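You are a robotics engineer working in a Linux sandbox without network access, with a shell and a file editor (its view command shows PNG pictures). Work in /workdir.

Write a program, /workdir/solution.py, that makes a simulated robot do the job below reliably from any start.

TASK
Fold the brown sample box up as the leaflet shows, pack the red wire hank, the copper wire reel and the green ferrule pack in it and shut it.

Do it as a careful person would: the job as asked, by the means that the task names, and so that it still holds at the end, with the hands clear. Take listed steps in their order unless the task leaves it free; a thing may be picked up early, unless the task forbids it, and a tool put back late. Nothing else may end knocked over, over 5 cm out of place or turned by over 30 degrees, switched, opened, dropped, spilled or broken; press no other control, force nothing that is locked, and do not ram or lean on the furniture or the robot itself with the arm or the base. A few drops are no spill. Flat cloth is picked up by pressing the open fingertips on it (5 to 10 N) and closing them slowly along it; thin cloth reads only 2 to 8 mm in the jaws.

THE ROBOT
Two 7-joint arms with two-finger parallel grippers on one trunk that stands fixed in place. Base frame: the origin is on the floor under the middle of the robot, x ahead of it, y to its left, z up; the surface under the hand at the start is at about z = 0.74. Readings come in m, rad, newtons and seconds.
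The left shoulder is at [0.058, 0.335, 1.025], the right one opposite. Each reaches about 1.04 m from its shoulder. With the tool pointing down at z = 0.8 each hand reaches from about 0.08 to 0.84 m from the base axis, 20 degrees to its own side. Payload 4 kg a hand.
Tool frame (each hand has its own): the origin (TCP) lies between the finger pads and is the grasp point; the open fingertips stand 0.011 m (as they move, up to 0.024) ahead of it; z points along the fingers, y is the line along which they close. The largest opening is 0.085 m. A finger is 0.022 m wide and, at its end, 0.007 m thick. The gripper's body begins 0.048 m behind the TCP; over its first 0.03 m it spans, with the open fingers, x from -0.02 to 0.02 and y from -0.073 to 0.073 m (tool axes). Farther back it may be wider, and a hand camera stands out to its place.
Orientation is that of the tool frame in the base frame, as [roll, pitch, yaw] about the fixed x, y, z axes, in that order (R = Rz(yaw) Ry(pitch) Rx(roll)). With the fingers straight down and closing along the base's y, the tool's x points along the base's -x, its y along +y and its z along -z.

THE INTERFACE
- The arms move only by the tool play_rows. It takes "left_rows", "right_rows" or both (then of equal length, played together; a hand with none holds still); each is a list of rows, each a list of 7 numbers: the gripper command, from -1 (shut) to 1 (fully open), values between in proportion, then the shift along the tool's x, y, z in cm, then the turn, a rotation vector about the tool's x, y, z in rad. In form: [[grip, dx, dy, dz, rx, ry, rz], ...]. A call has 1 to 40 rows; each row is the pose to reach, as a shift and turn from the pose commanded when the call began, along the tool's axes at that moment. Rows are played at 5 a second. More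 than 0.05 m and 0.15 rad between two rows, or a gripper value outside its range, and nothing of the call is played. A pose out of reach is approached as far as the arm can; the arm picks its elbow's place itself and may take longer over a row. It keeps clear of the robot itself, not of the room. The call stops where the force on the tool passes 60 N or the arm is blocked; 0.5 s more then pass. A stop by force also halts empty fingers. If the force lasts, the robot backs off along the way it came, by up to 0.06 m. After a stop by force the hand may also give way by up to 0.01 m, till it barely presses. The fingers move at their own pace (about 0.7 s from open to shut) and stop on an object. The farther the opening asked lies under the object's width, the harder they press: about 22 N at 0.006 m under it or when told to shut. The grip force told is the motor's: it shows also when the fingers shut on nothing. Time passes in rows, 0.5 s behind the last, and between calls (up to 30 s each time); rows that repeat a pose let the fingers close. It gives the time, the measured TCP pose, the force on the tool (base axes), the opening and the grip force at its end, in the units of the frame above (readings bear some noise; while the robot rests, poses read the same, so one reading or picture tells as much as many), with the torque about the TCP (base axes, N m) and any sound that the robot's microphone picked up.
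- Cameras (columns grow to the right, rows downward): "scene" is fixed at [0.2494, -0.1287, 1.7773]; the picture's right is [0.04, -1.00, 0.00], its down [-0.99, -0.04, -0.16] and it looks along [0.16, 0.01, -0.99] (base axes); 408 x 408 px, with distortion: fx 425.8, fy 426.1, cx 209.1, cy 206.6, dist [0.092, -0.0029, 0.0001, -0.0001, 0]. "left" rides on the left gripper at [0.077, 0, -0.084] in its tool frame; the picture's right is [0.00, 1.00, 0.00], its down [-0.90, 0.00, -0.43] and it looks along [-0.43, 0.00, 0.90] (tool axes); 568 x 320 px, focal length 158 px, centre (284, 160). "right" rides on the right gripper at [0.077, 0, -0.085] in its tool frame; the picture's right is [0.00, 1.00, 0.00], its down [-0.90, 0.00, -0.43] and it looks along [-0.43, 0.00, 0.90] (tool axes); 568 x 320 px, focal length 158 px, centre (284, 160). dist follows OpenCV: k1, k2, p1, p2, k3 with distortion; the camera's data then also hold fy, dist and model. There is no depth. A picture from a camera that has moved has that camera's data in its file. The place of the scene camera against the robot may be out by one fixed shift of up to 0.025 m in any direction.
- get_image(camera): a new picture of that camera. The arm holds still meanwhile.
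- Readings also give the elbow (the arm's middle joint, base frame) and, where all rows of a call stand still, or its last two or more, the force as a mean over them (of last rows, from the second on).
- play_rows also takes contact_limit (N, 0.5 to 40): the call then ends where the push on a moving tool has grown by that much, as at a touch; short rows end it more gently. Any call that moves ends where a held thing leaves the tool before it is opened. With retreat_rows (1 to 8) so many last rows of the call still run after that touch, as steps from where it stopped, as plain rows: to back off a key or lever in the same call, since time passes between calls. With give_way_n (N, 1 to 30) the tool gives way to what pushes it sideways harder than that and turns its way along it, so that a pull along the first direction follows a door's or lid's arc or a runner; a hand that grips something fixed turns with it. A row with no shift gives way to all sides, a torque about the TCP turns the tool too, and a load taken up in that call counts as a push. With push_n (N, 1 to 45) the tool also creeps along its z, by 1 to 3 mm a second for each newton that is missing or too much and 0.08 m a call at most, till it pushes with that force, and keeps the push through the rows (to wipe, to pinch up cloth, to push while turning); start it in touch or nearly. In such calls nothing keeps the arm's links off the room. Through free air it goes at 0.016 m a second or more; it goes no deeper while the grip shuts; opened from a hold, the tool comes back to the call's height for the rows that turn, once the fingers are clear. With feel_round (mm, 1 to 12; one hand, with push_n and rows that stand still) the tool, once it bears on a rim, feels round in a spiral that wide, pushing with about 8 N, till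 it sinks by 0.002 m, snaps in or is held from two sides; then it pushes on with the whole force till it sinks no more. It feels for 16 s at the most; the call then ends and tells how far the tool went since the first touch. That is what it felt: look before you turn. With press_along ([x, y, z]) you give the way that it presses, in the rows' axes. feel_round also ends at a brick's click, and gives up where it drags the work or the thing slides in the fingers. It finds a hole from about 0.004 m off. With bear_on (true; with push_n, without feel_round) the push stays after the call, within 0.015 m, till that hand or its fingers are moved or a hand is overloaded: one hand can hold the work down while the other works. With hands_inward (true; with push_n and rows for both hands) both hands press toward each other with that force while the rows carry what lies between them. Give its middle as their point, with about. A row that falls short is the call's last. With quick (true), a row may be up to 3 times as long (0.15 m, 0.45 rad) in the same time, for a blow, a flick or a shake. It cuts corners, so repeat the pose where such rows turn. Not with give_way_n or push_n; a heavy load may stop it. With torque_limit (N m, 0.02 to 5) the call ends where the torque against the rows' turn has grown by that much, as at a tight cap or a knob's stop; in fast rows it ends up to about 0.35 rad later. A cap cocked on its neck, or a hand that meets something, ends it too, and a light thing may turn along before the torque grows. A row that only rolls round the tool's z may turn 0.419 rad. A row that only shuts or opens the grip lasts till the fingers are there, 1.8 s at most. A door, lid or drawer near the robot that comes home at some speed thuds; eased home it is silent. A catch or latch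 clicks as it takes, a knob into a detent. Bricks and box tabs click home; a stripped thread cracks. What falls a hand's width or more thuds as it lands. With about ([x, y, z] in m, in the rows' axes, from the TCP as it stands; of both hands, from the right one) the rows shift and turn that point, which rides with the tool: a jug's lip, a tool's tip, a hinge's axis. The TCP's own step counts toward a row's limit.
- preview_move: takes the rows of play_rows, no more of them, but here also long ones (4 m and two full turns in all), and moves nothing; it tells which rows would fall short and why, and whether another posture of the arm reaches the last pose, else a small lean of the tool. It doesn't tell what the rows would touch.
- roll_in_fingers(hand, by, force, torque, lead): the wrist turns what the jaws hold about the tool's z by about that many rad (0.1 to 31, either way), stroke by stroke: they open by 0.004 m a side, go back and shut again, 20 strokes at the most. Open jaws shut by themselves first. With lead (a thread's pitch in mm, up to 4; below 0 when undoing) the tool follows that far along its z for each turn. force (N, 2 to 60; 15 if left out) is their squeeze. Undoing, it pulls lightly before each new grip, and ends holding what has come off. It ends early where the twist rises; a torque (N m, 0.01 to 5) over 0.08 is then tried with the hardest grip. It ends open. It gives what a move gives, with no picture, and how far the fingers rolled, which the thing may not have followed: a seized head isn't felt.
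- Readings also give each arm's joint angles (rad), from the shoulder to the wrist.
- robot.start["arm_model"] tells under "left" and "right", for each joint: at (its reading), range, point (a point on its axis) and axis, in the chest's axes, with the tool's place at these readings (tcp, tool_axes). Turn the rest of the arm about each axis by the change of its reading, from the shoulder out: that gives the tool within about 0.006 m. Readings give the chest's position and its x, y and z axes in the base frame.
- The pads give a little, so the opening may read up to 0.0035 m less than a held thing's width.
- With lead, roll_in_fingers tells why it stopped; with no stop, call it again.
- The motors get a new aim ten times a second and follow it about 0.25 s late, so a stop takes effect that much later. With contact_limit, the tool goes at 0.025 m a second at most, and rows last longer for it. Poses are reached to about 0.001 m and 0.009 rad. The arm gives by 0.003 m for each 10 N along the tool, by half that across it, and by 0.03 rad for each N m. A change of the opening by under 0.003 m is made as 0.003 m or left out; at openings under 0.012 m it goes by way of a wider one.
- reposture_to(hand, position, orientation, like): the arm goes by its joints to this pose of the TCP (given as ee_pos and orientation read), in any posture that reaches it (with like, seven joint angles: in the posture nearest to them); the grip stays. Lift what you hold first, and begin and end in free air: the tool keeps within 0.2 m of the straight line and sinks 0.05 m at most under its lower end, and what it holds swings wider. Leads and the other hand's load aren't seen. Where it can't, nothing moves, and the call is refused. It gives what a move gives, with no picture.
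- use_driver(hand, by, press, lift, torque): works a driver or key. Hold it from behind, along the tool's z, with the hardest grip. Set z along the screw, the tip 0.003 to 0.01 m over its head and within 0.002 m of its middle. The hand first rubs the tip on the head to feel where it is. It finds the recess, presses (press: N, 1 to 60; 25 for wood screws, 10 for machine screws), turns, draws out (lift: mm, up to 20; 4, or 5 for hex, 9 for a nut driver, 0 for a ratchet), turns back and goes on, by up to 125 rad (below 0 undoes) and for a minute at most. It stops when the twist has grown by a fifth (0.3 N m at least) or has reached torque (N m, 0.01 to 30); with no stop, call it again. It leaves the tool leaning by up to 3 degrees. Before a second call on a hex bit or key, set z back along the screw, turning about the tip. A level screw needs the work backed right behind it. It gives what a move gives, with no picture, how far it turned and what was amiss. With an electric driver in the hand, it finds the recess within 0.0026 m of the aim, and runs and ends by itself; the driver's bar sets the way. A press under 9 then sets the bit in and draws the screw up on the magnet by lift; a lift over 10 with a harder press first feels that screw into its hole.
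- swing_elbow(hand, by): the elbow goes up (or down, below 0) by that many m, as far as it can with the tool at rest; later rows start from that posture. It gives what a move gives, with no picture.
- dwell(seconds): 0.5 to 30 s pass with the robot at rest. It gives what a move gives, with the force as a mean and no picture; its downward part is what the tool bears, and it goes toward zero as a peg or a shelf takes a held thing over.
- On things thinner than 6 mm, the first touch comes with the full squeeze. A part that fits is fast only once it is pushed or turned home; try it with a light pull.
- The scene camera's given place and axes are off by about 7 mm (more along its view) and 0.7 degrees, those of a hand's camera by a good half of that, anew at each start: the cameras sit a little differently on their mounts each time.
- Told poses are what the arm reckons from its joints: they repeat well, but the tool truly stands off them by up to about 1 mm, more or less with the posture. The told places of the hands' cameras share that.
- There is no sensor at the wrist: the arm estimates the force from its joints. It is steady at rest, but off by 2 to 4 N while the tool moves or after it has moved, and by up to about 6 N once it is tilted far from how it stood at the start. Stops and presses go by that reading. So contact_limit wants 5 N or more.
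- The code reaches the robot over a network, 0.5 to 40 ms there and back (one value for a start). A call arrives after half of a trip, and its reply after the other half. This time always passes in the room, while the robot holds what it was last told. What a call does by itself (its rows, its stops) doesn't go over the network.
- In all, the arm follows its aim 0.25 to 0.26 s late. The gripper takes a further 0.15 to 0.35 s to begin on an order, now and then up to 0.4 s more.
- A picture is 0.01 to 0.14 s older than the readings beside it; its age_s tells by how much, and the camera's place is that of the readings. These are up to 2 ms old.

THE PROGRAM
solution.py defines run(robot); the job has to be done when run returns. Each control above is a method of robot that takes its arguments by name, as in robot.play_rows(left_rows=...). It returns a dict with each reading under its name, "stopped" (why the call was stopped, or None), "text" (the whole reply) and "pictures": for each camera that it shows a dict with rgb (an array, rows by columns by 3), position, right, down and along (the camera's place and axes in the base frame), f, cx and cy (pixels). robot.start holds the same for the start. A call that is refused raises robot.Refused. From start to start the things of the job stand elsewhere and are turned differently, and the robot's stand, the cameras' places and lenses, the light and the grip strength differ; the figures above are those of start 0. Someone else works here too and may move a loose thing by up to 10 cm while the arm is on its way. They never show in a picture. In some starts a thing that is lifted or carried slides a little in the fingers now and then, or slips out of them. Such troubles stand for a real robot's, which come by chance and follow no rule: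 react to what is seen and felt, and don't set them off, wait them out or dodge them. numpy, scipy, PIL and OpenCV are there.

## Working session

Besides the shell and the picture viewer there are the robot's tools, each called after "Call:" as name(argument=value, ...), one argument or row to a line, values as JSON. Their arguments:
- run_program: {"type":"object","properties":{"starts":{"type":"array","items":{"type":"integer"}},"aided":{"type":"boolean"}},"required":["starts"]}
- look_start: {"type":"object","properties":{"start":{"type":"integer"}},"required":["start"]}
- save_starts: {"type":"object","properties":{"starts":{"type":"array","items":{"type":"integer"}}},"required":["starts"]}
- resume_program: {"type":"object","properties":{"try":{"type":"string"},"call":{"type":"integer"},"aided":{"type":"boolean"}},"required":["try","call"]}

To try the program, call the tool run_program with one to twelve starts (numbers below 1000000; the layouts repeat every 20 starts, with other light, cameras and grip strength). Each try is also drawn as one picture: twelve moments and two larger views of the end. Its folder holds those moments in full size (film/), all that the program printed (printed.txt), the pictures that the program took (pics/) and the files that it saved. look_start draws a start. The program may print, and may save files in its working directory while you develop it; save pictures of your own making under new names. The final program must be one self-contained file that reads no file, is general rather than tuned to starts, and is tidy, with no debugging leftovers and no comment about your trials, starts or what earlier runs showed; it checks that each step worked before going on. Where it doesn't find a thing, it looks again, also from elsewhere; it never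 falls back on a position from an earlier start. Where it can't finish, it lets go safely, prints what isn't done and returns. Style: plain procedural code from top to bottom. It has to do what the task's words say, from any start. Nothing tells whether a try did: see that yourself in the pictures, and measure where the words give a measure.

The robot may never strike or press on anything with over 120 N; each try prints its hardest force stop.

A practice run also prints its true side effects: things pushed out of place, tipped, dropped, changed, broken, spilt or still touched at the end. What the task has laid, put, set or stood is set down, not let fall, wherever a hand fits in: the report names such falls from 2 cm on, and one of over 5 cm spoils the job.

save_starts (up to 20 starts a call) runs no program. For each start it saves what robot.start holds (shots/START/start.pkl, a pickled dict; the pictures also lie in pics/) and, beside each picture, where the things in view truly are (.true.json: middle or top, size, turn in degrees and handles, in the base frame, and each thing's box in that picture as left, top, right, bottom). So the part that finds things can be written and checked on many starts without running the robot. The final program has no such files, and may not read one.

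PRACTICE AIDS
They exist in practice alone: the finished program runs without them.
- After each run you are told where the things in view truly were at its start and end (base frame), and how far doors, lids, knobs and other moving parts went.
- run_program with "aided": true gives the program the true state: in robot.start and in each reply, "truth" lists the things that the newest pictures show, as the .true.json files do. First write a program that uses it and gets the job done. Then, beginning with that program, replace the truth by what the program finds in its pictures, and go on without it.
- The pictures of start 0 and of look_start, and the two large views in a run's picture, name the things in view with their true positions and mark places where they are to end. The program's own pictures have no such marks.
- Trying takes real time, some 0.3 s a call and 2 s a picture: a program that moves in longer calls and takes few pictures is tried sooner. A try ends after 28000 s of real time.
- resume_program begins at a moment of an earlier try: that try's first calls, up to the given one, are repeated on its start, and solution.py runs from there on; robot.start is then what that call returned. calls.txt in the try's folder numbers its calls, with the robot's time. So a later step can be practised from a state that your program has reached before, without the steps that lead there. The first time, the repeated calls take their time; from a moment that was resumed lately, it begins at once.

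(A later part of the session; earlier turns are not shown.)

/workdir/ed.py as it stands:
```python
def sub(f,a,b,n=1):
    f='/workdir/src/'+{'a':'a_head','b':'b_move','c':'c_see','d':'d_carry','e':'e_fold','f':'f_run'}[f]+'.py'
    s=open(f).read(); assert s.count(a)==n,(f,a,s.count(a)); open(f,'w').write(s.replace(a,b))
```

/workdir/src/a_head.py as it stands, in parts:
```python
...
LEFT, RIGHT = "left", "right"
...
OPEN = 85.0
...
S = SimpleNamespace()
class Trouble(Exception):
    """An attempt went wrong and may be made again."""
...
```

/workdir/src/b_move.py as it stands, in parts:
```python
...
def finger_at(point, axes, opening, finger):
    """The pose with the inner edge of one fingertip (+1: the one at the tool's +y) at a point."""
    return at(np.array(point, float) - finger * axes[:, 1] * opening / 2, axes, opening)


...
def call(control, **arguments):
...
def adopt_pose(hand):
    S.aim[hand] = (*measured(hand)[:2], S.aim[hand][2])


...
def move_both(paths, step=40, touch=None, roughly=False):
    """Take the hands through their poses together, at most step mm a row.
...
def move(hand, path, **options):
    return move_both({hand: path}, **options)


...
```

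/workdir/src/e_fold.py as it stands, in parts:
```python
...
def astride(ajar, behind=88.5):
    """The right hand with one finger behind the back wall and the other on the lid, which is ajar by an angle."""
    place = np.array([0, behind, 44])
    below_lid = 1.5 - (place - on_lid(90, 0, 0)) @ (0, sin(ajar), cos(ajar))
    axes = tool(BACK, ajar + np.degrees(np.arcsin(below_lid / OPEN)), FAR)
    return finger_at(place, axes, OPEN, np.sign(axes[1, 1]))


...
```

```bash
cd /workdir; cat src/e_fold.py src/f_run.py
```

```text
# ---------------------------------------------------------------- folding

SPRING_BACK = 65


def flap_finger(hinge, out, camera_toward):
    """Poses of an open hand whose outer finger is at r outward of a hinge and z above the table."""
    axes = tool(out, 4, camera_toward)
    finger = np.sign(axes[:2, 1] @ out)
    return lambda r, z: finger_at((*(hinge + np.multiply(out, r)), z), axes, 60, finger)


def pry_up(hand, finger, out, length, holder, pushes):
    """Raise a flat flap by friction on its edge while the other hand holds the blank down."""
    other, spot, axes = holder
    out = np.array([*out, 0.0])
    approach({hand: finger(length + 7, 8)})
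    move(hand, finger(length + 7, -5), step=2, touch=6)
    table = tip(hand)[2] - 30 * sin(4)
    if table > 2.8:
        raise Trouble("the finger came down on something beside the flap")
    low = table - 1.5

    def swung(angle, depth):
        r = length - depth
        return finger(r * cos(angle), low * max(0, 1 - angle / 20) + 2 * min(1, angle / 10) + r * sin(angle))

    for push in pushes:
        press(other, spot, axes, 33)
        move(hand, finger(length + 2, low))
        move_both({other: [shifted(other, out * k) for k in (2, 4, 5)],
                   hand: [finger(length - 7 * k / 3, low) for k in (1, 2, 3, 3)]})
        depth = np.clip(7 * push / max(force(hand) @ out, 6), 7, push)
        move_both({other: [shifted(other, out * 2)] * 2, hand: [finger(length - depth, low)] * 2})
        move(hand, [swung(angle, depth) for angle in (1.5, 3, 5, 7.5, 10, 13, *range(16, 61, 4))])
        caught = np.linalg.norm(tip(hand) - tip_of(S.aim[hand])) > 3
        if caught:
            move(hand, [swung(angle, depth) for angle in (53, 46, 38, 31, 24)])
        move(hand, [finger(length + 7, 22), finger(length + 7, 3)], step=6)
        if caught:
            return
        lift(other, 20)
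    raise Trouble("the flap's edge slips off the finger")


def crease(name, hand, hinge, out, length, camera_toward, holder, overbend):
    """Bend a flap far over and hold it there, so that it springs back to the angle wanted."""
    other, spot, axes = holder
    finger, angle = flap_finger(hinge, out, camera_toward), S.box.get(name, 0)
    outside = length * cos(angle) + 7
    move_both({other: at((*spot, 90), axes), hand: finger(outside, 90)})
    S.box[name] = angle
    if angle < 15:
        pry_up(hand, finger, out, length, holder, (15, 18, 12, 16))
    else:
        press(other, spot, axes, 25)
        approach({hand: finger(outside, max(3, length * sin(angle) - 16))})

    def behind(angle):
        r, drop = (length - 2, 14) if angle < 86 else (length - 15, 0)
        return finger(r * cos(angle) + 1.5 * sin(angle), 1.5 + r * sin(angle) - 1.5 * cos(angle) - drop)

    move(hand, [behind(a) for a in np.linspace(max(30, angle), overbend, 20)])
    S.box[name] = overbend - SPRING_BACK - 10
    wait(8)
    move(hand, [behind(a) for a in np.linspace(overbend, 70, 9)[1:]] + [finger(0.4 * length, 110)])
    lift(other, 80)


def fold_side(s):
    crease(("side", s), RIGHT, (s * 81.5, 25), (s, 0), 53.2, BACK, (LEFT, (0, -35), tool(FRONT, 30, FRONT)), 169 - 2 * s)


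def fold_wing(s):
    if s > 0 and S.box["x"] < 460:
        crease(("wing", s), LEFT, (77, 213), (1, 0), 45, FRONT, (RIGHT, (0, 276), tool(BACK, 30, BACK)), 167)
    else:
        crease(("wing", s), RIGHT, (s * 77, 250), (s, 0), 45, BACK, (LEFT, (0, 170), tool(FRONT, 20, FRONT)), 167)


def fold_flap():
    crease("flap", RIGHT, (0, 301.1), BACK, 45, FAR, (LEFT, (0, 175), tool(FRONT, 18, FRONT)), 130)


def fold_ear(s, e):
    """One hand pinches the side wall upright while the other sweeps its ear inward."""
    hand, other, end = (LEFT, RIGHT, -84.9) if e < 0 else (RIGHT, LEFT, 81.5)

    def finger(inward, beyond, z=20):
        return at((s * (81.5 - inward), end + e * beyond, z), tool((0, e), 0, (0, e)))

    def behind(angle):
        return finger(44 * sin(angle) - 1.5 * cos(angle) - 6.5 * np.clip(4 * cos(angle), -1, 1),
                      44 * cos(angle) + 1.5 * sin(angle) + 11 * np.clip(angle / 25, -1, 1))

    def pinch(z, opening):
        return at((s * 81.5, -e * (30 + 0.27 * (z - 28)), z), tool((0, -e), 15, (0, -e)), opening)

    move_both({hand: finger(-48, 14, 85), other: pinch(85, 36)})
    approach({hand: finger(-48, 14), other: pinch(28, 36)})
    move(other, [pinch(28, 0)] * 4)
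    if not 1.5 < width(other) < 6 or np.linalg.norm(tip(other) - tip_of(S.aim[other])) > 6:
        raise Trouble("the side wall is not between the fingers")
    move(hand, [behind(angle) for angle in np.linspace(-50, 152, 20)[1:]])
    S.box["ear", s, e] = 92
    wait(8)
    move(hand, [behind(angle) for angle in np.linspace(152, 75, 8)[1:]])
    move(other, [pinch(28, 36)] * 3)
    move_both({hand: shifted(hand, 80 * UP), other: pinch(100, 36)})


def front_finger(v, z, lean=0):
    """The left hand, shut, with the edge of its fingertips that faces the lid at (0, v, z)."""
    axes = tool(FRONT, lean, FRONT)
    return at((0, v, z) + 11 * axes[:, 0], axes)


def behind_front(r, angle, lean):
    return front_finger(-88.2 - r * cos(angle), 1.5 + r * sin(angle), lean)


def inner_finger(v, z, lean=6):
    """The left hand, shut, with the edge of its fingertips that faces the front wall at (0, v, z)."""
    axes = tool(BACK, lean, FRONT)
    return at((0, v, z) - 11 * axes[:, 0], axes)


def on_inner_wall(angle):
    """The left fingertips on the inner wall, when it is bent by an angle from the upright front wall."""
    v = -88.2 + 6.7 * sin(angle / 2) + 41 * sin(angle) + 1.5 * sin(angle - 90)
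    z = 54.7 + 6.7 * cos(angle / 2) + 41 * cos(angle) + 1.5 * cos(angle - 90)
    return inner_finger(v, z, np.interp(angle, (105, 160), (0, 6)))


def raise_front_wall(holder):
    """Get a finger under the inner wall and crease the front wall with it."""
    if sum(S.box.get(hinge, 0) for hinge in ("front", "top", "inner")) < 15:
        finger = flap_finger((0, -145), FRONT, FAR)
        move_both({RIGHT: at((*holder[1], 90), holder[2]), LEFT: finger(61.3, 90)})
        pry_up(LEFT, finger, FRONT, 54.3, holder, (12, 16, 12, 18))
        move(LEFT, finger(125, 70))
    else:
        move_both({RIGHT: at((*holder[1], 90), holder[2]), LEFT: front_finger(-210, 130, 20)})
        press(*holder, 33)
    move(LEFT, [front_finger(-210, 70, 20)] * 2)
    approach({LEFT: front_finger(-210, 10, 20)})
    S.box.update(front=49, top=3, inner=21)
    swing = ((102, 4.5, 20), (98, 11, 24), (94, 20, 28), (88, 34, 28), (88, 50, 20), (88, 70, 8), (89, 90, 0), (90, 104, 0))
    move(LEFT, [behind_front(*place) for place in swing], step=12)
    wait(5)
    move(LEFT, [behind_front(92, 80, 5), behind_front(100, 50, 20), front_finger(-195, 40, 25)])


def roll_inner_wall(creased):
    """Stand the front wall up against the ears and smooth the inner wall over them, down into the box."""
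    move(LEFT, front_finger(-185, 14, 25))
    swing = ((60, 15, 25), (44, 30, 25), (42, 55, 20), (42, 75, 12), (42, 88, 6))
    move(LEFT, [behind_front(*place) for place in swing], step=12)
    if creased:
        corner = [(-89.7, 52), (-86, 57), (-78, 58.5), (-70, 57)]
    else:
        move(LEFT, [front_finger(-89.7, 60, 2), front_finger(-89, 70)], step=8)
        corner = [(-88.2 + 17 * sin(angle), 55 + 17 * cos(angle)) for angle in (20, 40, 60, 80)]
    unloaded = force(LEFT)[2]
    move(LEFT, [front_finger(*place) for place in corner + [(-70, 55)] * 2], step=3)
    for _ in range(3):
        missing = 14 - (force(LEFT)[2] - unloaded)
        if missing > 2:
            move(LEFT, [shifted(LEFT, -0.5 * missing * UP)] * 2, step=3)
    move(LEFT, [front_finger(-68, 57), front_finger(-55, 57), front_finger(-35, 55), on_inner_wall(115)], step=6)
    move(LEFT, [on_inner_wall(angle) for angle in (120, 130, 140, 150, 158)], step=10)


def push_inner_wall():
    """Push the inner wall's foot to the front wall, while the right hand takes up the push."""
    move(LEFT, [inner_finger(-64, 10), inner_finger(-65, 8)], step=4)
    S.box.update(front=90, top=86, inner=93)
    move(RIGHT, [shifted(RIGHT, -3 * UP)] * 2)
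    unloaded, braced = force(LEFT)[1], 0
    for _ in range(10):
        brace = np.clip((max(force(LEFT)[1] - unloaded, 0) + 5) / 1.7 - braced, 0, 4)
        braced += brace
        move_both({LEFT: [shifted(LEFT, (0, -2.5 * k, 0.5 * k)) for k in (1, 2, 2)],
                   RIGHT: [shifted(RIGHT, (0, brace * k / 2, 0)) for k in (1, 2, 2)]})
        if force(LEFT)[1] - unloaded > 28 or tip(RIGHT)[1] - tip(LEFT)[1] > 110.7:
            break
    end, axes = tip(LEFT), tool(BACK, 6, FRONT)
    move_both({LEFT: at(end + (0, 2, -3), axes), RIGHT: shifted(RIGHT, (0, -braced, 0))}, step=2)
    move(LEFT, [at(end + away, axes) for away in ((0, 15, 0), (0, 20, 20), (0, 20, 65))], step=15)


def seat_tabs():
    """Press on the wall's top, so that the tabs go home in the floor's slots."""
    axes = tool(FRONT, 0, FRONT)
    move(LEFT, at((0, -87, 75), axes), step=15)
    press(LEFT, (0, -87), axes, 25, height=57)
    wait(2)
    lift(LEFT, 60)


def fold_front():
    holder = (RIGHT, (0, 42), tool(BACK, 20, BACK))
    standing, bend = S.box.get("front", 0), S.box.get("top", 0) + S.box.get("inner", 0)
    if standing < 30:
        raise_front_wall(holder)
    else:
        ready = front_finger(-195, 130, 25) if bend < 135 else inner_finger(-35, 110)
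        move_both({RIGHT: at((*holder[1], 110), holder[2]), LEFT: ready})
        press(*holder, 33)
        approach({LEFT: front_finger(-195, 40, 25) if bend < 135 else inner_finger(-35, 12)})
    if bend < 135 or standing < 30:
        S.clicks = 0
        roll_inner_wall(creased=bend > 60)
    push_inner_wall()
    seat_tabs()
    lift(RIGHT, 120)


def on_lid(back, lid, r):
    """The point of the lid's middle line that is r from its hinge."""
    return np.array([0, 84.9 + 52.9 * cos(back) + r * cos(back + lid), 1.5 + 52.9 * sin(back) + r * sin(back + lid)])


def fold_back():
    """Pinch the flap and swing the lid up with it, to crease the back wall."""
    def pinch(back, slope, opening, r=16):
        place = on_lid(back, 0, 163.3) + r * np.array([0, cos(slope), sin(slope)])
        return at(place, tool(BACK, 90 - slope, FAR), opening)

    holder, flap = tool(FRONT, 28, FRONT), S.box["flap"]
    move_both({LEFT: at((0, 0, 100), holder), RIGHT: pinch(0, flap, 34, 100)})
    press(LEFT, (0, 0), holder, 15)
    approach({RIGHT: pinch(0, flap, 34)})
    move(RIGHT, [pinch(0, flap, 0)] * 4)
    if not 1.5 < width(RIGHT) < 6:
        raise Trouble("the flap is not between the fingers")
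    S.box.update(back=36, lid=2, flap=62)
    move(RIGHT, [pinch(back, np.interp(back, (0, 90), (flap, 121.5)), 0) for back in np.linspace(0, 90, 25)[1:]])
    wait(7)
    move(RIGHT, [pinch(back, 99 + back / 4, 0) for back in np.linspace(90, 48, 10)[1:]])
    move(RIGHT, [pinch(48, 111, 40)] * 3 + [pinch(48, 111, 40, 100)])
    lift(LEFT, 120)


# ---------------------------------------------------------------- packing and shutting

def pack_next():
    name = next(name for name in SIZE if not packed(name))
    carry(name, *from_box((*BERTH[name], 0))[:2], yaw=S.box["yaw"])


def look_inside():
    """Look into the box from straight above and note what lies in it."""
    picture, = pictures_from({LEFT: at((60, -10, 150), tool(FAR, 0, FAR), OPEN)})
    for name in SIZE:
        place = find_thing(name, picture, near=(S.box["x"], S.box["y"]))
        if place:
            S.things[name] = place
        elif packed(name):
            del S.things[name]


def packed(name):
    """Whether a thing lies in the box, clear of where the lid's wings and flap come down."""
    if name not in S.things:
        return False
    x, y, yaw = S.things[name]
    u, v, _ = to_box((x, y, 0))
    half, turn = np.array(SIZE[name][:2]) / 2, 0 if name == REEL else yaw - S.box["yaw"]
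    along_u, along_v = np.abs([[cos(turn), sin(turn)], [sin(turn), cos(turn)]]) @ half
    return abs(u) + along_u < 71 and v - along_v > -60 and v + along_v < 78


def behind_lid(back, lid):
    """The right hand's leading finger on the outside of the lid; the hand opens as the lid goes over."""
    stages = (0, 10, 20, 30, 40, 50)
    r = np.interp(lid, stages, (148, 140, 130, 115, 95, 76))
    lean = np.interp(lid, stages, (45, 42, 40, 40, 40, 40))
    opening = np.interp(lid, stages, (0, 30, 60, OPEN, OPEN, OPEN))
    axes, slope = tool(BACK, lean, FAR), back + lid
    off = 1.5 + 6.5 * max(0, sin(180 - slope - lean))
    place = on_lid(back, lid, r) + off * np.array([0, sin(slope), -cos(slope)])
    return finger_at(place, axes, opening, -np.sign(axes[1, 1]))


def astride(ajar, behind=88.5):
    """The right hand with one finger behind the back wall and the other on the lid, which is ajar by an angle."""
    place = np.array([0, behind, 44])
    below_lid = 1.5 - (place - on_lid(90, 0, 0)) @ (0, sin(ajar), cos(ajar))
    axes = tool(BACK, ajar + np.degrees(np.arcsin(below_lid / OPEN)), FAR)
    return finger_at(place, axes, OPEN, np.sign(axes[1, 1]))


def lid_ajar():
    return 180 - S.box["back"] - S.box["lid"]


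def swing_lid_over():
    """Push the lid up and over from behind, while the left hand holds the box by its front wall.

    A lid whose hinge is still stiff is pushed near its far end, which creases that hinge. One whose
    hinge is soft would fold before the back wall stands, so both fingers come in low.
    """
    holder = tool(FRONT, 40, FRONT)
    if S.box["lid"] < 12:
        under = behind_lid(22, 0)
        start = (under[0] + box_axes() @ (0, 104, 42), *under[1:])
        path = [under] + [behind_lid(back, 0) for back in range(30, 91, 10)]
        path += [behind_lid(90, lid) for lid in (10, 20, 30, 30, 40, 50)]
    else:
        start, path = astride(38, 340), [astride(38, 130)]
    move_both({LEFT: at((0, -77, 130), holder), RIGHT: (start[0] + 150 * UP, *start[1:])})
    move(RIGHT, start)
    press(LEFT, (0, -76.6), holder, 15, height=57)
    move(RIGHT, path, step=20)
    move(RIGHT, [astride(38, 93), astride(38)], step=6)
    move(LEFT, [at(tip(LEFT) + 3 * UP, holder), front_finger(-104, 72, 36)], step=15)


def shut_lid():
    """Bring the lid down, tuck its flap in behind the front wall, and press it home."""
    if lid_ajar() > 50:
        swing_lid_over()
    else:
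        above = astride(45, 105)
        move_both({LEFT: front_finger(-125, 130, 33), RIGHT: (above[0] + 90 * UP, *above[1:])})
        approach({LEFT: front_finger(-125, 72, 33), RIGHT: [above, astride(38, 93), astride(38)]})
    approach({LEFT: front_finger(-104, 44, 33)})
    S.box.update(back=88, lid=92, flap=88)
    move(LEFT, front_finger(-90, 44, 33), step=15)
    move(RIGHT, [astride(ajar) for ajar in (33, 28, 24, 21)], step=6)
    move(LEFT, [front_finger(-108, 50, 28), front_finger(-110, 72, 15)], step=15)
    move(LEFT, [front_finger(v, z, 15) for v, z in ((-95, 70), (-85, 66), (-74, 65))], step=5)
    unloaded = force(RIGHT)[2]
    move(RIGHT, [astride(ajar) for ajar in (16, 12, 9, 7)], step=3)
    move(LEFT, [front_finger(-85, 66, 15), front_finger(-110, 80, 15)], step=6)
    for ajar in (3, 0):
        move(RIGHT, astride(ajar), step=3)
        if force(RIGHT)[2] - unloaded > 12:
            raise Trouble("the lid does not go down freely")
    axes = tool(FRONT, 0, FRONT)
    move(LEFT, [front_finger(-105, 100, 15), at((0, -79, 100), axes)])
    press(LEFT, (0, -79), axes, 12, height=56)
    wait(5)
    lift(RIGHT, 130)
    lift(LEFT, 100)
    wait(3)


# ---------------------------------------------------------------- the job

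def attempt(action, *arguments):
    """Do something; if it goes wrong, say so and draw back. Tell whether it went through."""
    try:
        action(*arguments)
        return True
    except Trouble as trouble:
        print(f"Trying again: {trouble}")
        back_off()
        return False


def achieve(goal, action, hinges, done, most=TRIES):
    """Act and look, until the box shows that the goal is reached."""
    tries = 0
    for _ in range(most + 12):
        try:
            if not prepare():
                tries += 1
                action()
        except Trouble as trouble:
            print(f"Trying again: {trouble}")
            back_off()
        if not any(attempt(look_at_box, hinges if tries else ()) for _ in range(2)):
            break
        if tries and done():
            return
        if tries == most:
            break
    raise Unfinished(goal)


def stands(hinge, least, most):
    return least <= S.box.get(hinge, 0) <= most


def get_bearings():
    if not any(attempt(take_posture) and attempt(survey) for _ in range(TRIES)):
        raise Unfinished("finding the blank")
    for name in SIZE:
        if name not in S.things:
            attempt(seek_thing, name)
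    choose_workplace()


def fold_sides():
    for s in (1, -1):
        hinges = [{("side", s): range(0, 130, 5)}] + [{("ear", s, e): range(-50, 11, 10)} for e in (1, -1)]
        achieve("raising the side walls", lambda: fold_side(s), hinges, lambda: stands(("side", s), 80, 105))


def fold_ears():
    for e, s in itertools.product((1, -1), repeat=2):
        hinges = [{("ear", s, e): range(-50, 100, 10)}]
        achieve("turning the ears in", lambda: fold_ear(s, e), hinges, lambda: stands(("ear", s, e), 70, 120))


def fold_front_wall():
    hinges = [{"front": range(0, 91, 10), "top": (3, 30, 55, 86), "inner": (0, 20, 40, 65, 93)}]
    achieve("locking the front wall", fold_front, hinges, lambda: stands("front", 82, 98) and S.clicks >= 2)


def fold_lid():
    for s in (1, -1):
        achieve("creasing the lid's wings", lambda: fold_wing(s), [{("wing", s): range(0, 130, 5)}],
                lambda: stands(("wing", s), 86, 125))
    achieve("creasing the lid's flap", fold_flap, [{"flap": range(0, 120, 5)}], lambda: stands("flap", 60, 110))


def fold_back_wall():
    hinges = [{"back": range(0, 70, 5), "flap": range(40, 91, 10)}]
    achieve("raising the back wall", fold_back, hinges, lambda: stands("back", 27, 95))


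def pack_things():
    achieve("packing the three things", pack_next, [], lambda: attempt(look_inside) and all(map(packed, SIZE)), most=12)


def shut_box():
    hinges = [{"back": range(30, 91, 10), "lid": range(0, 101, 10), "flap": (60, 88)}]
    achieve("shutting the lid", shut_lid, hinges, lambda: stands("back", 80, 98) and abs(lid_ajar()) < 6)


def run(robot):
    S.robot, S.reply, S.clicks = robot, robot.start, 0
    S.box = {"x": 0.0, "y": 0.0, "yaw": 0.0}
    S.aim = {hand: (*measured(hand)[:2], OPEN) for hand in HANDS}
    try:
        get_bearings()
        fold_sides()
        fold_ears()
        fold_front_wall()
        fold_lid()
        fold_back_wall()
        pack_things()
        shut_box()
        print("The box is folded, packed and shut.")
    except Unfinished as goal:
        print(f"Not done: {goal}, and the steps after it.")
        attempt(rise, 200)
```

```bash
cd /workdir; cat dev/wrap.py; cat ls_ lg vb pz ed.py
```

```text
# ======== dev wrapper
import pickle, time, builtins
np.set_printoptions(suppress=True, linewidth=200, precision=1)
D = SimpleNamespace(T={}, pics=[], n=0, looks=[], hard=0)
NAMES = {'front wall':'front','wall top':'top','inner wall':'inner','back wall':'back','lid':'lid','lid flap':'flap',
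  'right side':('side',1),'left side':('side',-1),'right lid wing':('wing',1),'left lid wing':('wing',-1),
  'right front ear':('ear',1,-1),'left front ear':('ear',-1,-1),'right back ear':('ear',1,1),'left back ear':('ear',-1,1)}
def nm(k): return k if isinstance(k,str) else k[0][0]+''.join('+' if x>0 else '-' for x in k[1:])
def log(*a):
    with open('log.txt','a') as f: f.write(' '.join(str(x) for x in a)+'\n')
def vlog(*a):
    with open('verbose.txt','a') as f: f.write(' '.join(str(x) for x in a)+'\n')
def print(*a): log('PRINT',D.n,*a); vlog('PRINT',*a); builtins.print(*a)
PIV={'back wall':(0,84.9),'front wall':(0,-88.2),'left side':(-81.5,-1.7),'right side':(81.5,-1.7)}
def truepose(T):
    A=[];B=[]
    if 'inside' in T: A.append((0,0)); B.append(T['inside']['top'][:2])
    if 'brown sample box' in T: A.append((0,-1.7)); B.append(T['brown sample box']['centre'][:2])
    for k,p in PIV.items():
        if k in T: A.append(p); B.append(T[k]['pivot'][:2])
    if len(A)<4: return None
    A=np.array(A,float);B=np.array(B)*1000; a0,b0=A.mean(0),B.mean(0); H=(A-a0).T@(B-b0)
    a=np.degrees(np.arctan2(H[0,1]-H[1,0],H[0,0]+H[1,1])); return np.r_[b0-about(UP,a)[:2,:2]@a0,a]
_call=call
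def call(control,**kw):
    _call(control,**kw); D.n+=1; r=S.reply
    T={t['name'].replace('brown sample box ',''):t for t in r.get('truth') or []}; D.T.update(T); D.now=T
    ex=[l[:110] for l in r['text'].split('\n') if l.strip() and not l.startswith(('clock','left_','right_','chest','right joints','left joints','stops so far'))]
    import sys
    f=sys._getframe(1); st=[]
    while f and len(st)<2:
        if f.f_code.co_name not in('approach','move','move_both','call','go','w','<lambda>','wait'): st.append(f'{f.f_code.co_name}:{f.f_lineno}')
        f=f.f_back
    hs=[h for h in HANDS if h+'_rows' in kw]
    vlog(D.n,r.get('clock'),'<'.join(st),*[f'{h[0]} {tip(h)} F{force(h)} w{width(h):.1f}' for h in hs],
         ' '.join(f"{nm(NAMES[k])}={t['now']:.0f}" for k,t in T.items() if k in NAMES and 'now' in t and abs(t['now']-getattr(D,'last',{}).get(k,0))>1.5),*ex)
    D.last={**getattr(D,'last',{}),**{k:t['now'] for k,t in T.items() if 'now' in t and abs(t['now']-getattr(D,'last',{}).get(k,0))>1.5}}
    for l in ex:
        if 'as was asked' not in l and control!='get_image': log('   TEXT',D.n,st[0],l)
_take=take_picture
def take_picture(hand):
    p=_take(hand); D.pics.append({k:v for k,v in p.items() if k not in('contrast','warmth','card')}); D.pics[-1]['truth']=D.now; D.pics[-1]['n']=D.n; return p
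_fit=fit_box
def fit_box(*a,**k):
    q=_fit(*a,**k); D.q.append(round(float(q),2)); return q
def report(tag):
    t=truepose(D.T); s=f"{tag} n={D.n} q={D.q} box {np.array([S.box[k] for k in ('x','y','yaw')])}"
    if t is not None:
        s+=f" err {np.array([S.box['x']-t[0],S.box['y']-t[1],wrap(S.box['yaw']-t[2])])} "
    tr={NAMES[k]:v['now'] for k,v in D.T.items() if k in NAMES and 'now' in v}
    old=getattr(D,'shown',{})
    for k in PANELS:
        e,t=S.box.get(k,0),tr.get(k,np.nan)
        if abs(e-old.get(k,(0,0))[0])>2.5 or abs(t-old.get(k,(0,0))[1])>2.5: s+=f' {nm(k)}={e:.0f}/{t:.0f}'; old[k]=(e,t)
    D.shown=old
    for k,p in S.things.items():
        if k in D.T:
            e=np.array(p[:2])-np.array(D.T[k]['centre'][:2])*1000
            if np.hypot(*e)>5: s+=f' {k[:3]}err{e.round()}'
    log(s+(' missing '+str([k[:3] for k in SIZE if k not in S.things]) if len(S.things)<3 else ''))
def wrapped(f,tag):
    def w(*a,**k):
        D.q=[]; before=dict(S.box); n0=len(D.pics); t0=time.process_time()
        try: return f(*a,**k)
        finally:
            D.looks.append(dict(tag=tag,before=before,after=dict(S.box),args=a,pics=(n0,len(D.pics)),T=dict(D.T),mount=S.mount,bias=S.edge_bias,room=getattr(S,'room',None)))
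            report(f'{tag}({time.process_time()-t0:.0f}s)')
    return w
look_at_box=wrapped(look_at_box,'look'); survey=wrapped(survey,'survey')
_close=close_look
def close_look(name,hand):
    p=_close(name,hand); t=D.T.get(name)
    log('  close',name[:3],hand,np.array(p),t and (np.array(p[:2])-np.array(t['centre'][:2])*1000,round(wrap(p[2]-t['yaw'],0,180)))); return p
_carry=carry
def carry(name,x,y,yaw=None):
    _carry(name,x,y,yaw); t=D.T.get(name)
    log('  carried',name[:3],(round(x),round(y)),t and (np.array(t['centre'])*1000-(x,y,740),t['yaw']))
def stage(f):
    def w(*a):
        if RESUME and not getattr(D,'go',0):
            if f.__name__!=RESUME[0]: return
            D.go=1; import base64,zlib; S.__dict__.update(pickle.loads(zlib.decompress(base64.b64decode(RESUME[1])))); D.n=RESUME[2]
        if STOP==f.__name__: raise Unfinished('dev stop')
        log('=====',f.__name__,'call',D.n,'t',S.reply.get('clock')); vlog('=====',f.__name__)
        pickle.dump((D.n,{k:v for k,v in S.__dict__.items() if k not in('robot','reply')}),open(f'state_{f.__name__}.pkl','wb'))
        return f(*a)
    return w
for k in ('get_bearings','fold_sides','fold_ears','fold_front_wall','fold_lid','fold_back_wall','pack_things','shut_box'): globals()[k]=stage(globals()[k])
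_run=run
def run(robot):
    try:
        if 'clock' not in robot.start: robot.start=robot.dwell(seconds=0.5)
        _run(robot)
    finally:
        pickle.dump(dict(pics=D.pics,looks=D.looks),open('data.pkl','wb'))
        log('END',D.n,S.reply.get('clock'),{nm(NAMES[k]):t['now'] for k,t in D.T.items() if k in NAMES and 'now' in t})
        for k in SIZE:
            if k in D.T: log('   ',k[:3],to_box(np.array(D.T[k]['centre'])*1000))
#!/usr/bin/env python3
# compact view of logs: anomalies only
import sys,glob,re,os
p=sys.argv[1] if len(sys.argv)>1 else sorted(os.listdir('/workdir/runs'))[-1][:3]
for d in sorted(glob.glob('/workdir/runs/'+(p.replace('_','_start') if '_' in p else p+'*'))):
    print('##',os.path.basename(d)); st=''; cnt={}; ang={}; items=[]
    for l in open(d+'/log.txt'):
        l=re.sub(' +',' ',l.strip())
        if l.startswith('====='): st=l.split()[1]; continue
        bad=False
        if l.startswith(('look','survey')):
            cnt[st]=cnt.get(st,0)+1
            q=[float(x) for x in re.search(r'q=\[(.*?)\]',l)[1].split(',') if x] or [0]; e=re.search(r' err \[(.*?)\]',l)
            bad=q[-1]<0.9 or (e and max(abs(float(x)) for x in e[1].split())>1.6) or 'err[' in l or 'missing' in l and st!='shut_box'
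            for k,a,b in re.findall(r' ([a-z+-]+)=(-?\d+)/(-?\d+)',l):
                if k in('s+','s-','w+','w-','flap','back') or k[0]=='e' and int(b)>0: ang.setdefault(k,b)
        elif l.startswith('TEXT'): bad='heard: click, click' not in l
        elif l.startswith('PRINT'): bad='packed and shut' not in l
        elif l.startswith('END'):
            l='END '+l.split()[1]+' '+' '.join(f'{k}={float(v):.0f}' for k,v in re.findall(r"'([a-z+-]+)': (-?[\d.]+)",l) if abs(float(v)-90)>2.5); end=l
        elif re.match('(red|cop|gre) ',l): items.append(l[:3]+str([round(float(x)) for x in l[5:-1].split()]).replace(' ',''))
        elif l.startswith('carried'):
            m=re.search(r'array\(\[(.*?)\]',l); bad=m and max(abs(float(x)) for x in m[1].split(',')[:2])>5
        if bad: print('  ',st[5:],l[:200])
    print('  looks',list(cnt.values()),'first',' '.join(f'{k}{v}' for k,v in ang.items())); print('  ',end,*items)
    t=open(d+'/printed.txt').read()
    if 'Traceback' in t: print(t[t.index('Traceback'):][-700:])
#!/bin/bash
# lg [run prefix]
p=${1:-$(ls /workdir/runs | tail -1 | cut -c1-3)}
for d in /workdir/runs/${p/_/_start}*; do echo $d; sed 's/  */ /g' $d/log.txt | cut -c1-${2:-220}; grep -A12 Traceback $d/printed.txt; done
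#!/bin/bash
# vb run_start from to
awk -v a=$2 -v b=$3 '$1>=a && $1<=b' /workdir/runs/${1/_/_start}/verbose.txt | sed 's/  */ /g;s/\[ /[/g;s/ \]/]/g;s/<[a-z_]*:[0-9]*//;s/; the commanded.*//' | cut -d' ' -f1,3- | cut -c1-200 | grep -v "${4:-take_pic\|pictures_from\|rise:\|press:}"
#!/usr/bin/env python3
# pz run_start scale idx...  : crops of pictures by index into data.pkl-free pics folder (sorted, without 000)
import sys,glob,cv2,numpy as np,os
d=glob.glob('/workdir/runs/'+sys.argv[1].replace('_','_start'))[0]; sc=float(sys.argv[2])
fs=sorted(glob.glob(d+'/pics/*.png'),key=lambda f:int(os.path.basename(f).split('_')[0]))
ims=[]
for k in sys.argv[3:]:
    f=[f for f in fs if int(os.path.basename(f).split('_')[0])>=int(k)][0]
    im=cv2.resize(cv2.imread(f)[0:250,164:404],None,fx=sc,fy=sc,interpolation=cv2.INTER_CUBIC); cv2.putText(im,os.path.basename(f)[:-4],(3,14),0,0.5,(0,255,255),1); ims.append(im)
n=max(1,int(1700//ims[0].shape[1])); ims+=[ims[0]*0]*(-len(ims)%n if len(ims)>n else 0)
cv2.imwrite('/workdir/v.png',np.vstack([np.hstack(ims[i:i+n]) for i in range(0,len(ims),n)]))
def sub(f,a,b,n=1):
    f='/workdir/src/'+{'a':'a_head','b':'b_move','c':'c_see','d':'d_carry','e':'e_fold','f':'f_run'}[f]+'.py'
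    s=open(f).read(); assert s.count(a)==n,(f,a,s.count(a)); open(f,'w').write(s.replace(a,b))
```

```bash
cd /workdir; python3 - <<'E'
from ed import sub
sub('e','''def astride(ajar, behind=88.5):
    """The right hand with one finger behind the back wall and the other on the lid, which is ajar by an angle."""
    place = np.array([0, behind, 44])
''','''def astride(ajar, away=0.0):
    """The right hand with one finger behind the back wall and the other on the lid, which is ajar by an angle."""
    place = np.array([0, 88.5, 44])
''')
sub('e','return finger_at(place, axes, OPEN, np.sign(axes[1, 1]))','return finger_at(place + (0, away, 0), axes, OPEN, np.sign(axes[1, 1]))')
sub('e','astride(38, 340), [astride(38, 130)]','astride(38, 240), [astride(38, 40)]')
sub('e','move(RIGHT, [astride(38, 93), astride(38)], step=6)','move(RIGHT, [astride(36, 4.5), astride(38)], step=6)')
sub('e','above = astride(45, 105)','above = astride(38, 16)')
sub('e','[above, astride(38, 93), astride(38)]','[above, astride(38)]')
E
./mk from=042_21:shut_box; ./vb 042_21 421 480
```

```text
resume /workdir/runs/042_start21 call 421
422 swing_lid_over:1148 l [-1.4 -76.9 129.5] F[0.5 -1. 0.2] w0.0 r [0.2 378.2 251.9] F[-0.6 0.6 -2.3] w0.0 
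423 swing_lid_over:1149 r [-0.4 377.5 112.2] F[1.3 0.7 -1.6] w0.0 
430 swing_lid_over:1151 r [-0.1 273.4 69.8] F[0.9 0.5 -1.4] w0.0 
431 swing_lid_over:1152 r [-6. 69.9 120.8] F[1.9 3.3 -1.7] w85.6 lid=57 top=77 back=65 e-+=94 stopped in row 25 (right hand): the force on the tool passed its limit at 68 N (the readings are from afte
432 back_off:359 l [-1.2 -118.5 107.8] F[1.2 0.1 -2.6] w0.0 inner=102 e++=93
433 back_off:359 r [-5.7 112.6 164.1] F[-1.1 2.5 -1.4] w85.3 lid=49 back=54
438 swing_lid_over:1148 l [0.1 -76.3 130.2] F[1.3 -0.6 -0.2] w0.0 r [-0.3 377. 251.7] F[0.7 1. -2.3] w0.0 
439 swing_lid_over:1149 r [-0.8 377.1 111.3] F[0.4 0.7 -2.9] w0.0 
446 swing_lid_over:1151 r [0.3 272.5 70.] F[0.6 2.1 -2.4] w0.0 top=79 inner=100
447 swing_lid_over:1152 r [-5.9 68.6 123.1] F[1.8 2.6 -2.6] w85.3 lid=58 back=64 e-+=96 stopped in row 25 (right hand): the force on the tool passed its limit at 71 N (the readings are from after th
448 back_off:359 l [-0.8 -114.5 108.5] F[1.7 0. -3.8] w0.0 e-+=93
449 back_off:359 r [-5. 111.2 166.8] F[-0.8 2.3 -1.9] w85.3 lid=49 back=54
454 swing_lid_over:1148 l [0.4 -76.5 129.5] F[2.5 -1. -0.5] w0.0 r [-1.6 377. 252.5] F[0.9 1.3 -0.7] w0.0 back=33
455 swing_lid_over:1149 r [-1.1 376.7 112.1] F[-0.3 0.7 -2.3] w0.0 
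462 swing_lid_over:1151 r [-0.4 274.7 70.] F[1.2 0.9 -1.8] w0.0 
463 swing_lid_over:1152 r [-8.1 70.5 114.6] F[1.1 2.8 -2.1] w85.3 lid=59 top=84 inner=95 back=62 stopped in row 25 (right hand): the force on the tool passed its limit at 64 N (the readings are from a
464 back_off:359 l [0.7 -115.6 108.4] F[1. 0.5 -1.2] w0.0 
465 back_off:359 r [-6.3 111.1 157.5] F[3. 0.4 -3.1] w85.3 lid=48 back=52
470 swing_lid_over:1148 l [-0.2 -76.3 129.9] F[-0.6 0.4 0.2] w0.0 r [-0. 377.3 252.5] F[1.9 1.3 -1.5] w0.0 back=34
471 swing_lid_over:1149 r [-0.5 377.1 112.5] F[-0.1 1. -2.5] w0.0 
478 swing_lid_over:1151 r [-0.7 274.1 70.2] F[1.4 1. -3.4] w0.0 
479 swing_lid_over:1152 r [-7. 70.2 122.] F[2.6 2.2 0.6] w86.0 lid=58 back=66 e-+=98 stopped in row 25 (right hand): the force on the tool passed its limit at 73 N (the readings are from after th
480 back_off:359 l [-1. -116. 107.4] F[0.4 -0.8 -3.1] w0.0 e++=98
```

Call:
resume_program(
  try="042_start21",
  call=421,
  aided=true,
)

```text
start 21: the program ran to its end; ended at 877 s after 72 calls; force stops 0; side effects: none; picture: runs/044_start21/film.png
truly, at the start (base frame, m): brown sample box middle [0.432, -0.232, 0.741], turned -154.0 degrees; red wire hank middle [0.536, 0.187, 0.749], turned -108.0 degrees; brown sample box inside top [0.432, -0.233, 0.743], turned -154.0 degrees; copper wire reel middle [0.385, 0.072, 0.75], turned 21.0 degrees; green ferrule pack middle [0.582, 0.018, 0.75], turned 175.0 degrees; brown sample box back wall middle [0.481, -0.334, 0.741], turned to -0.0 degrees (shut 90.0, open 0.0); brown sample box left side middle [0.529, -0.185, 0.741], turned to -0.0 degrees (shut 90.0, open 0.0); brown sample box left back ear middle [0.578, -0.287, 0.741], turned to 0.0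 degrees (shut 90.0, open 0.0); brown sample box left front ear middle [0.48, -0.084, 0.741], turned to -0.0 degrees (shut 90.0, open 0.0); brown sample box right side middle [0.334, -0.278, 0.741], turned to -0.0 degrees (shut 90.0, open 0.0); brown sample box inner wall middle [0.357, -0.076, 0.741], turned to -0.0 degrees (shut 90.0, open 0.0); brown sample box right back ear middle [0.383, -0.38, 0.741], turned to 0.0 degrees (shut 90.0, open 0.0); brown sample box front wall middle [0.383, -0.13, 0.741], turned to -0.0 degrees (shut 90.0, open 0.0); brown sample box wall top middle [0.37, -0.103, 0.741], turned to -0.0 degrees (shut 90.0, open 0.0); brown sample box lid middle [0.527, -0.431, 0.741], turned to 0.0 degrees (shut 90.0, open 0.0); brown sample box left lid wing middle [0.617, -0.392, 0.741], turned to 0.0 degrees (shut 90.0, open 0.0)
truly, at the end (base frame, m): brown sample box middle [0.433, -0.056, 0.741], turned -178.0 degrees; brown sample box wall top middle [0.431, 0.028, 0.795], turned to 80.1 degrees (shut 90.0, open 0.0); brown sample box lid middle [0.433, -0.063, 0.795], turned to 92.3 degrees (shut 90.0, open 0.0); brown sample box lid flap middle [0.431, 0.02, 0.773], turned to 86.2 degrees (shut 90.0, open 0.0); brown sample box inner wall middle [0.431, 0.025, 0.769], turned to 100.3 degrees (shut 90.0, open 0.0); brown sample box front wall middle [0.43, 0.031, 0.768], turned to 89.6 degrees (shut 90.0, open 0.0); brown sample box back wall middle [0.436, -0.143, 0.768], turned to 87.7 degrees (shut 90.0, open 0.0); brown sample box left side middle [0.515, -0.053, 0.768], turned to 89.3 degrees (shut 90.0, open 0.0); brown sample box right side middle [0.351, -0.058, 0.768], turned to 89.3 degrees (shut 90.0, open 0.0); leaflet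 middle [0.799, -0.314, 0.873], turned -108.0 degrees
truly, parts that move: brown sample box back wall turns from 90 (shut) to 0 (open) degrees: -0 at the start, -0 to 90.5 on the way, 87.7 at the end; brown sample box left side turns from 90 (shut) to 0 (open) degrees: -0 at the start, -0 to 89.3 on the way, 89.3 at the end; brown sample box left back ear turns from 90 (shut) to 0 (open) degrees: 0 at the start, 0 to 91.2 on the way, 90.1 at the end; brown sample box left front ear turns from 90 (shut) to 0 (open) degrees: -0 at the start, -0 to -0 on the way, -0 at the end; brown sample box right side turns from 90 (shut) to 0 (open) degrees: -0 at the start, -0 to 89.3 on the way, 89.3 at the end; brown sample box inner wall turns from 90 (shut) to 0 (open) degrees: -0 at the start, -0 to 103.8 on the way, 100.3 at the end; brown sample box right back ear turns from 90 (shut) to 0 (open) degrees: 0 at the start, 0 to 91.2 on the way, 90.1 at the end; brown sample box front wall turns from 90 (shut) to 0 (open) degrees: -0 at the start, -0 to 90.1 on the way, 89.6 at the end
Trying again: stopped in row 3 (right hand): the held thing left the tool; the commanded pose is now the measured one
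Trying again: stopped in row 3 (right hand): the held thing left the tool; the commanded pose is now the measured one
The box is folded, packed and shut.
```

```bash
cd /workdir; ./vb 044_21 421 500; ./lg 044_21
```

```text
422 swing_lid_over:1184 l [-0.9 -77. 128.7] F[0.7 -2.1 -1.9] w0.0 r [0.1 297.3 222.9] F[0.6 0.9 -2.8] w84.8 top=75 flap=55 inner=104 front=90 s-=88 s+=88 lid=22 w-=95 w+=94 e-+=88 e++=88
423 swing_lid_over:1185 r [1. 297.3 72.7] F[0.3 1.2 -1.5] w84.8 back=32
430 swing_lid_over:1187 r [0.4 97.3 73.2] F[1.3 2. -1.4] w84.8 back=72 lid=54
431 swing_lid_over:1188 r [0.1 56.7 73.5] F[1.3 2.1 -1.6] w84.8 lid=56 back=86
432 swing_lid_over:1189 l [-0.8 -113.5 64.4] F[0.5 0.9 0.5] w0.0 
433 shut_lid:1200 l [-1.4 -113. 37.] F[0.4 -0.8 -0.2] w0.0 
434 shut_lid:1202 l [-1.2 -99.2 36.7] F[0.8 -1.1 -1.] w0.0 
435 shut_lid:1203 r [-0.2 51.4 63.9] F[0.2 1.3 -1.3] w85.3 lid=68 back=90 e-+=90 e++=90
436 shut_lid:1204 l [-1. -120.8 68.4] F[0.3 -2.1 -1.3] w0.0 
437 shut_lid:1205 l [-1. -85.3 60.7] F[-0.2 -5.5 -1.9] w0.0 flap=90 lid=71 back=85
438 shut_lid:1207 r [0.1 50.1 61.3] F[0.4 0.7 0.5] w86.0 flap=100 lid=76 back=87 stopped in row 3 (right hand): the held thing left the tool
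439 back_off:369 l [-1. -100.7 119.6] F[0. -1.8 0.3] w0.0 lid=73 back=90 flap=55
440 back_off:369 r [-0.2 73.9 116.5] F[1.5 0.3 -1.1] w84.8 lid=62 back=87
445 swing_lid_over:1184 l [-0.3 -76.8 130.3] F[1. -0. 0.7] w0.0 r [0.2 296.8 221.6] F[0.8 0.8 -2.4] w84.8 
446 swing_lid_over:1185 r [0.1 296.7 71.7] F[1.3 0.6 -1.4] w84.8 
453 swing_lid_over:1187 r [0.5 96.9 72.8] F[0.4 2. -3.4] w84.8 back=76 lid=49
454 swing_lid_over:1188 r [-0.3 56.9 72.4] F[0.1 1.1 -1.7] w84.8 lid=56 back=87
455 swing_lid_over:1189 l [-0.1 -113. 65.9] F[-0. -0.1 -1.] w0.0 
456 shut_lid:1200 l [-0.1 -113. 37.6] F[1.4 -0.8 0.6] w0.0 
457 shut_lid:1202 l [-0.5 -99.8 37.4] F[0.6 -1.2 -0.4] w0.0 
458 shut_lid:1203 r [0.5 50.7 63.8] F[0.5 1.4 -1.5] w84.8 lid=68 back=90
459 shut_lid:1204 l [-1.1 -120.8 69.7] F[0.9 -1.4 -0.7] w0.0 
460 shut_lid:1205 l [0.4 -84.7 61.3] F[-1.5 -4.4 0.2] w0.0 flap=92 lid=71 back=85
461 shut_lid:1207 r [-0.3 48.6 59.4] F[0.4 2.9 0.5] w86.0 flap=99 lid=79 stopped in row 3 (right hand): the held thing left the tool
462 back_off:369 l [-0.2 -100.5 120.3] F[1.2 -0.6 -2.5] w0.0 flap=92
463 back_off:369 r [-0.6 69.5 115.4] F[0.4 1.3 -2.8] w84.8 
468 shut_lid:1198 l [-0.2 -134.2 123.8] F[1.2 -0.5 -0.2] w0.0 r [0.3 73.2 162.7] F[1.3 0.1 -2.] w84.8 
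469 shut_lid:1199 l [-0.2 -134.4 65.9] F[0.5 -2.6 -0.8] w0.0 r [0.8 57.2 72.9] F[0.9 2.2 -3.6] w84.8 
470 shut_lid:1200 l [-0.5 -113. 37.4] F[0.2 -0.7 1.2] w0.0 
471 shut_lid:1202 l [0.2 -98.9 37.9] F[-0.6 -0.6 0.2] w0.0 
472 shut_lid:1203 r [0.5 51.2 63.1] F[0.7 1. -1.3] w84.8 
473 shut_lid:1204 l [-0.6 -120.5 68.5] F[1.8 -0.5 -1.1] w0.0 
474 shut_lid:1205 l [-0.6 -85.2 62.6] F[-0.1 -3.4 0.1] w0.0 flap=96
475 shut_lid:1207 r [0. 48.1 56.8] F[1.6 2.3 1.6] w85.6 flap=92 lid=84 back=87
476 shut_lid:1208 l [-0.4 -120.6 77.5] F[0.5 -0.5 0.6] w0.0 
477 shut_lid:1210 r [0.7 46.5 52.] F[1.2 3.3 0.4] w85.3 lid=88 back=89
478 shut_lid:1210 r [0. 46.6 50.4] F[1.2 2.4 2.6] w85.3 lid=91 flap=89
479 shut_lid:1214 l [-0.9 -78.3 99.9] F[0.8 -2.9 0.] w0.0 
486 shut_lid:1216 top=79
487 lift:340 r [0.9 46.4 179.4] F[-0.3 0.9 -1.6] w84.8 
488 lift:340 l [-1.5 -78. 156.3] F[-0.6 -1.8 -0.9] w0.0 
489 shut_lid:1219 
/workdir/runs/044_start21
===== shut_box call 421 t 757.1
 TEXT 438 shut_lid:1207 stopped in row 3 (right hand): the held thing left the tool; the commanded pose is now the measured one
PRINT 438 Trying again: stopped in row 3 (right hand): the held thing left the tool; the commanded pose is now the measured one
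look(2s) n=444 q=[1.0, 1.0] box [433.1 -56.4 181.7] err [ 0.4 -0.7 0.2] front=90/90 top=90/75 inner=93/104 back=49/48 lid=40/40 flap=56/55 s+=89/88 w+=97/94 e+-=92/nan e++=92/90 s-=89/88 w-=97/95 e--=94/nan e-+=93/91
 TEXT 461 shut_lid:1207 stopped in row 3 (right hand): the held thing left the tool; the commanded pose is now the measured one
PRINT 461 Trying again: stopped in row 3 (right hand): the held thing left the tool; the commanded pose is now the measured one
look(2s) n=467 q=[0.99, 0.99] box [433.2 -55.8 181.8] err [-0.2 0.5 0.1] back=85/86 lid=79/78 flap=90/92
look(1s) n=493 q=[0.99, 0.99] box [433.6 -57.4 181.9] err [ 0.5 -0.1 -0. ] top=90/80 inner=93/100 lid=89/92 flap=88/86
PRINT 493 The box is folded, packed and shut.
END 493 None {'top': 80.1, 'flap': 86.2, 'inner': 100.3, 'front': 89.6, 's-': 89.3, 's+': 89.3, 'lid': 92.3, 'w-': 94.7, 'w+': 93.7, 'e-+': 90.1, 'e++': 90.1, 'back': 87.7}
 red [ 0.1 45.7 12. ]
 cop [ 36. -18.5 13. ]
 gre [-32.1 -21.3 13. ]
```

View /workdir/runs/044_start21/film.png

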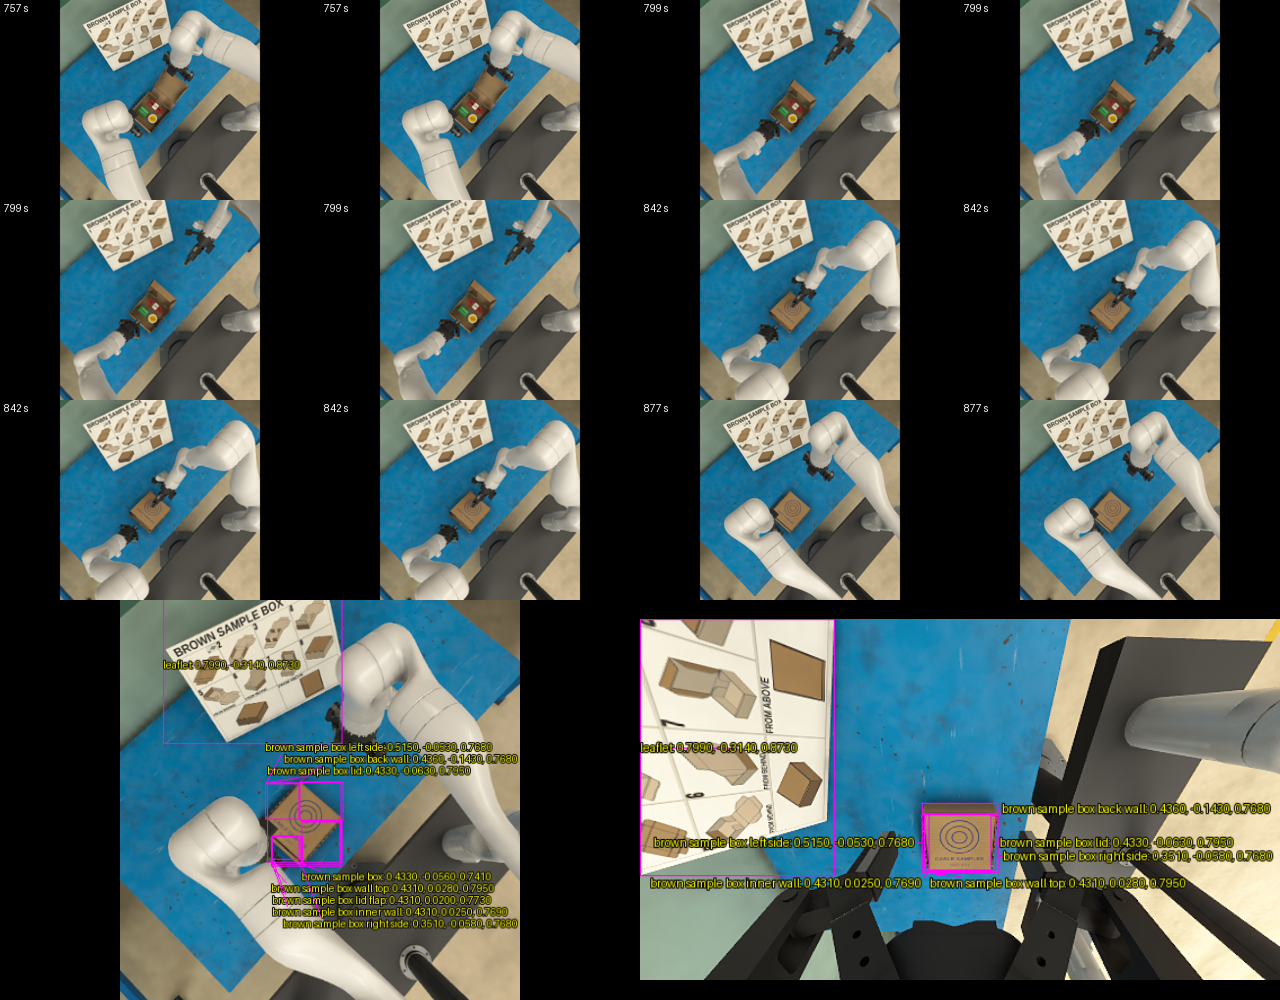

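```bash
cd /workdir; python3 - <<'E'
from ed import sub
sub('b','''        call("play_rows", **rows, **options)
        for hand, poses in pieces.items():
''','''        call("play_rows", **rows, **options)
        unhanded = re.search(r"row (\\d+) \\((\\w+) hand\\): the held thing left", S.reply["stopped"] or "")
        if unhanded and S.aim[unhanded[2]][2] > 0:
            for hand in pieces:
                adopt_pose(hand)
            rest = {hand: poses[int(unhanded[1]) - 1:] for hand, poses in pieces.items()}
            return move_both(rest, step, touch, roughly)
        for hand, poses in pieces.items():
''')
sub('b','''    roughly, a pose may be out of reach. Any other stop raises Trouble.
''','''    roughly, a pose may be out of reach. It goes on where card has only slid out from between open
    fingers. Any other stop raises Trouble.
''')
sub('a','import itertools\n','import itertools\nimport re\n')
E
./mk; ls runs/044_start21 runs/044_start21/film runs/044_start21/pics | head -60; ls pics shots | head -40
```

```text
runs/044_start21:
calls.txt
data.pkl
film
film.png
log.txt
pics
printed.txt
solution.py
state_shut_box.pkl
verbose.txt

runs/044_start21/film:
00_757s.png
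01_757s.png
02_799s.png
03_799s.png
04_799s.png
05_799s.png
06_842s.png
07_842s.png
08_842s.png
09_842s.png
10_877s.png
11_877s.png

runs/044_start21/pics:
472_right.json
472_right.png
494_left.json
494_left.png
495_right.json
495_right.png
518_left.json
518_left.png
519_right.json
519_right.png
545_left.json
545_left.png
546_right.json
546_right.png
pics:

shots:
0
1
10
11
12
13
14
15
16
17
18
19
2
3
4
5
6
7
8
9
```

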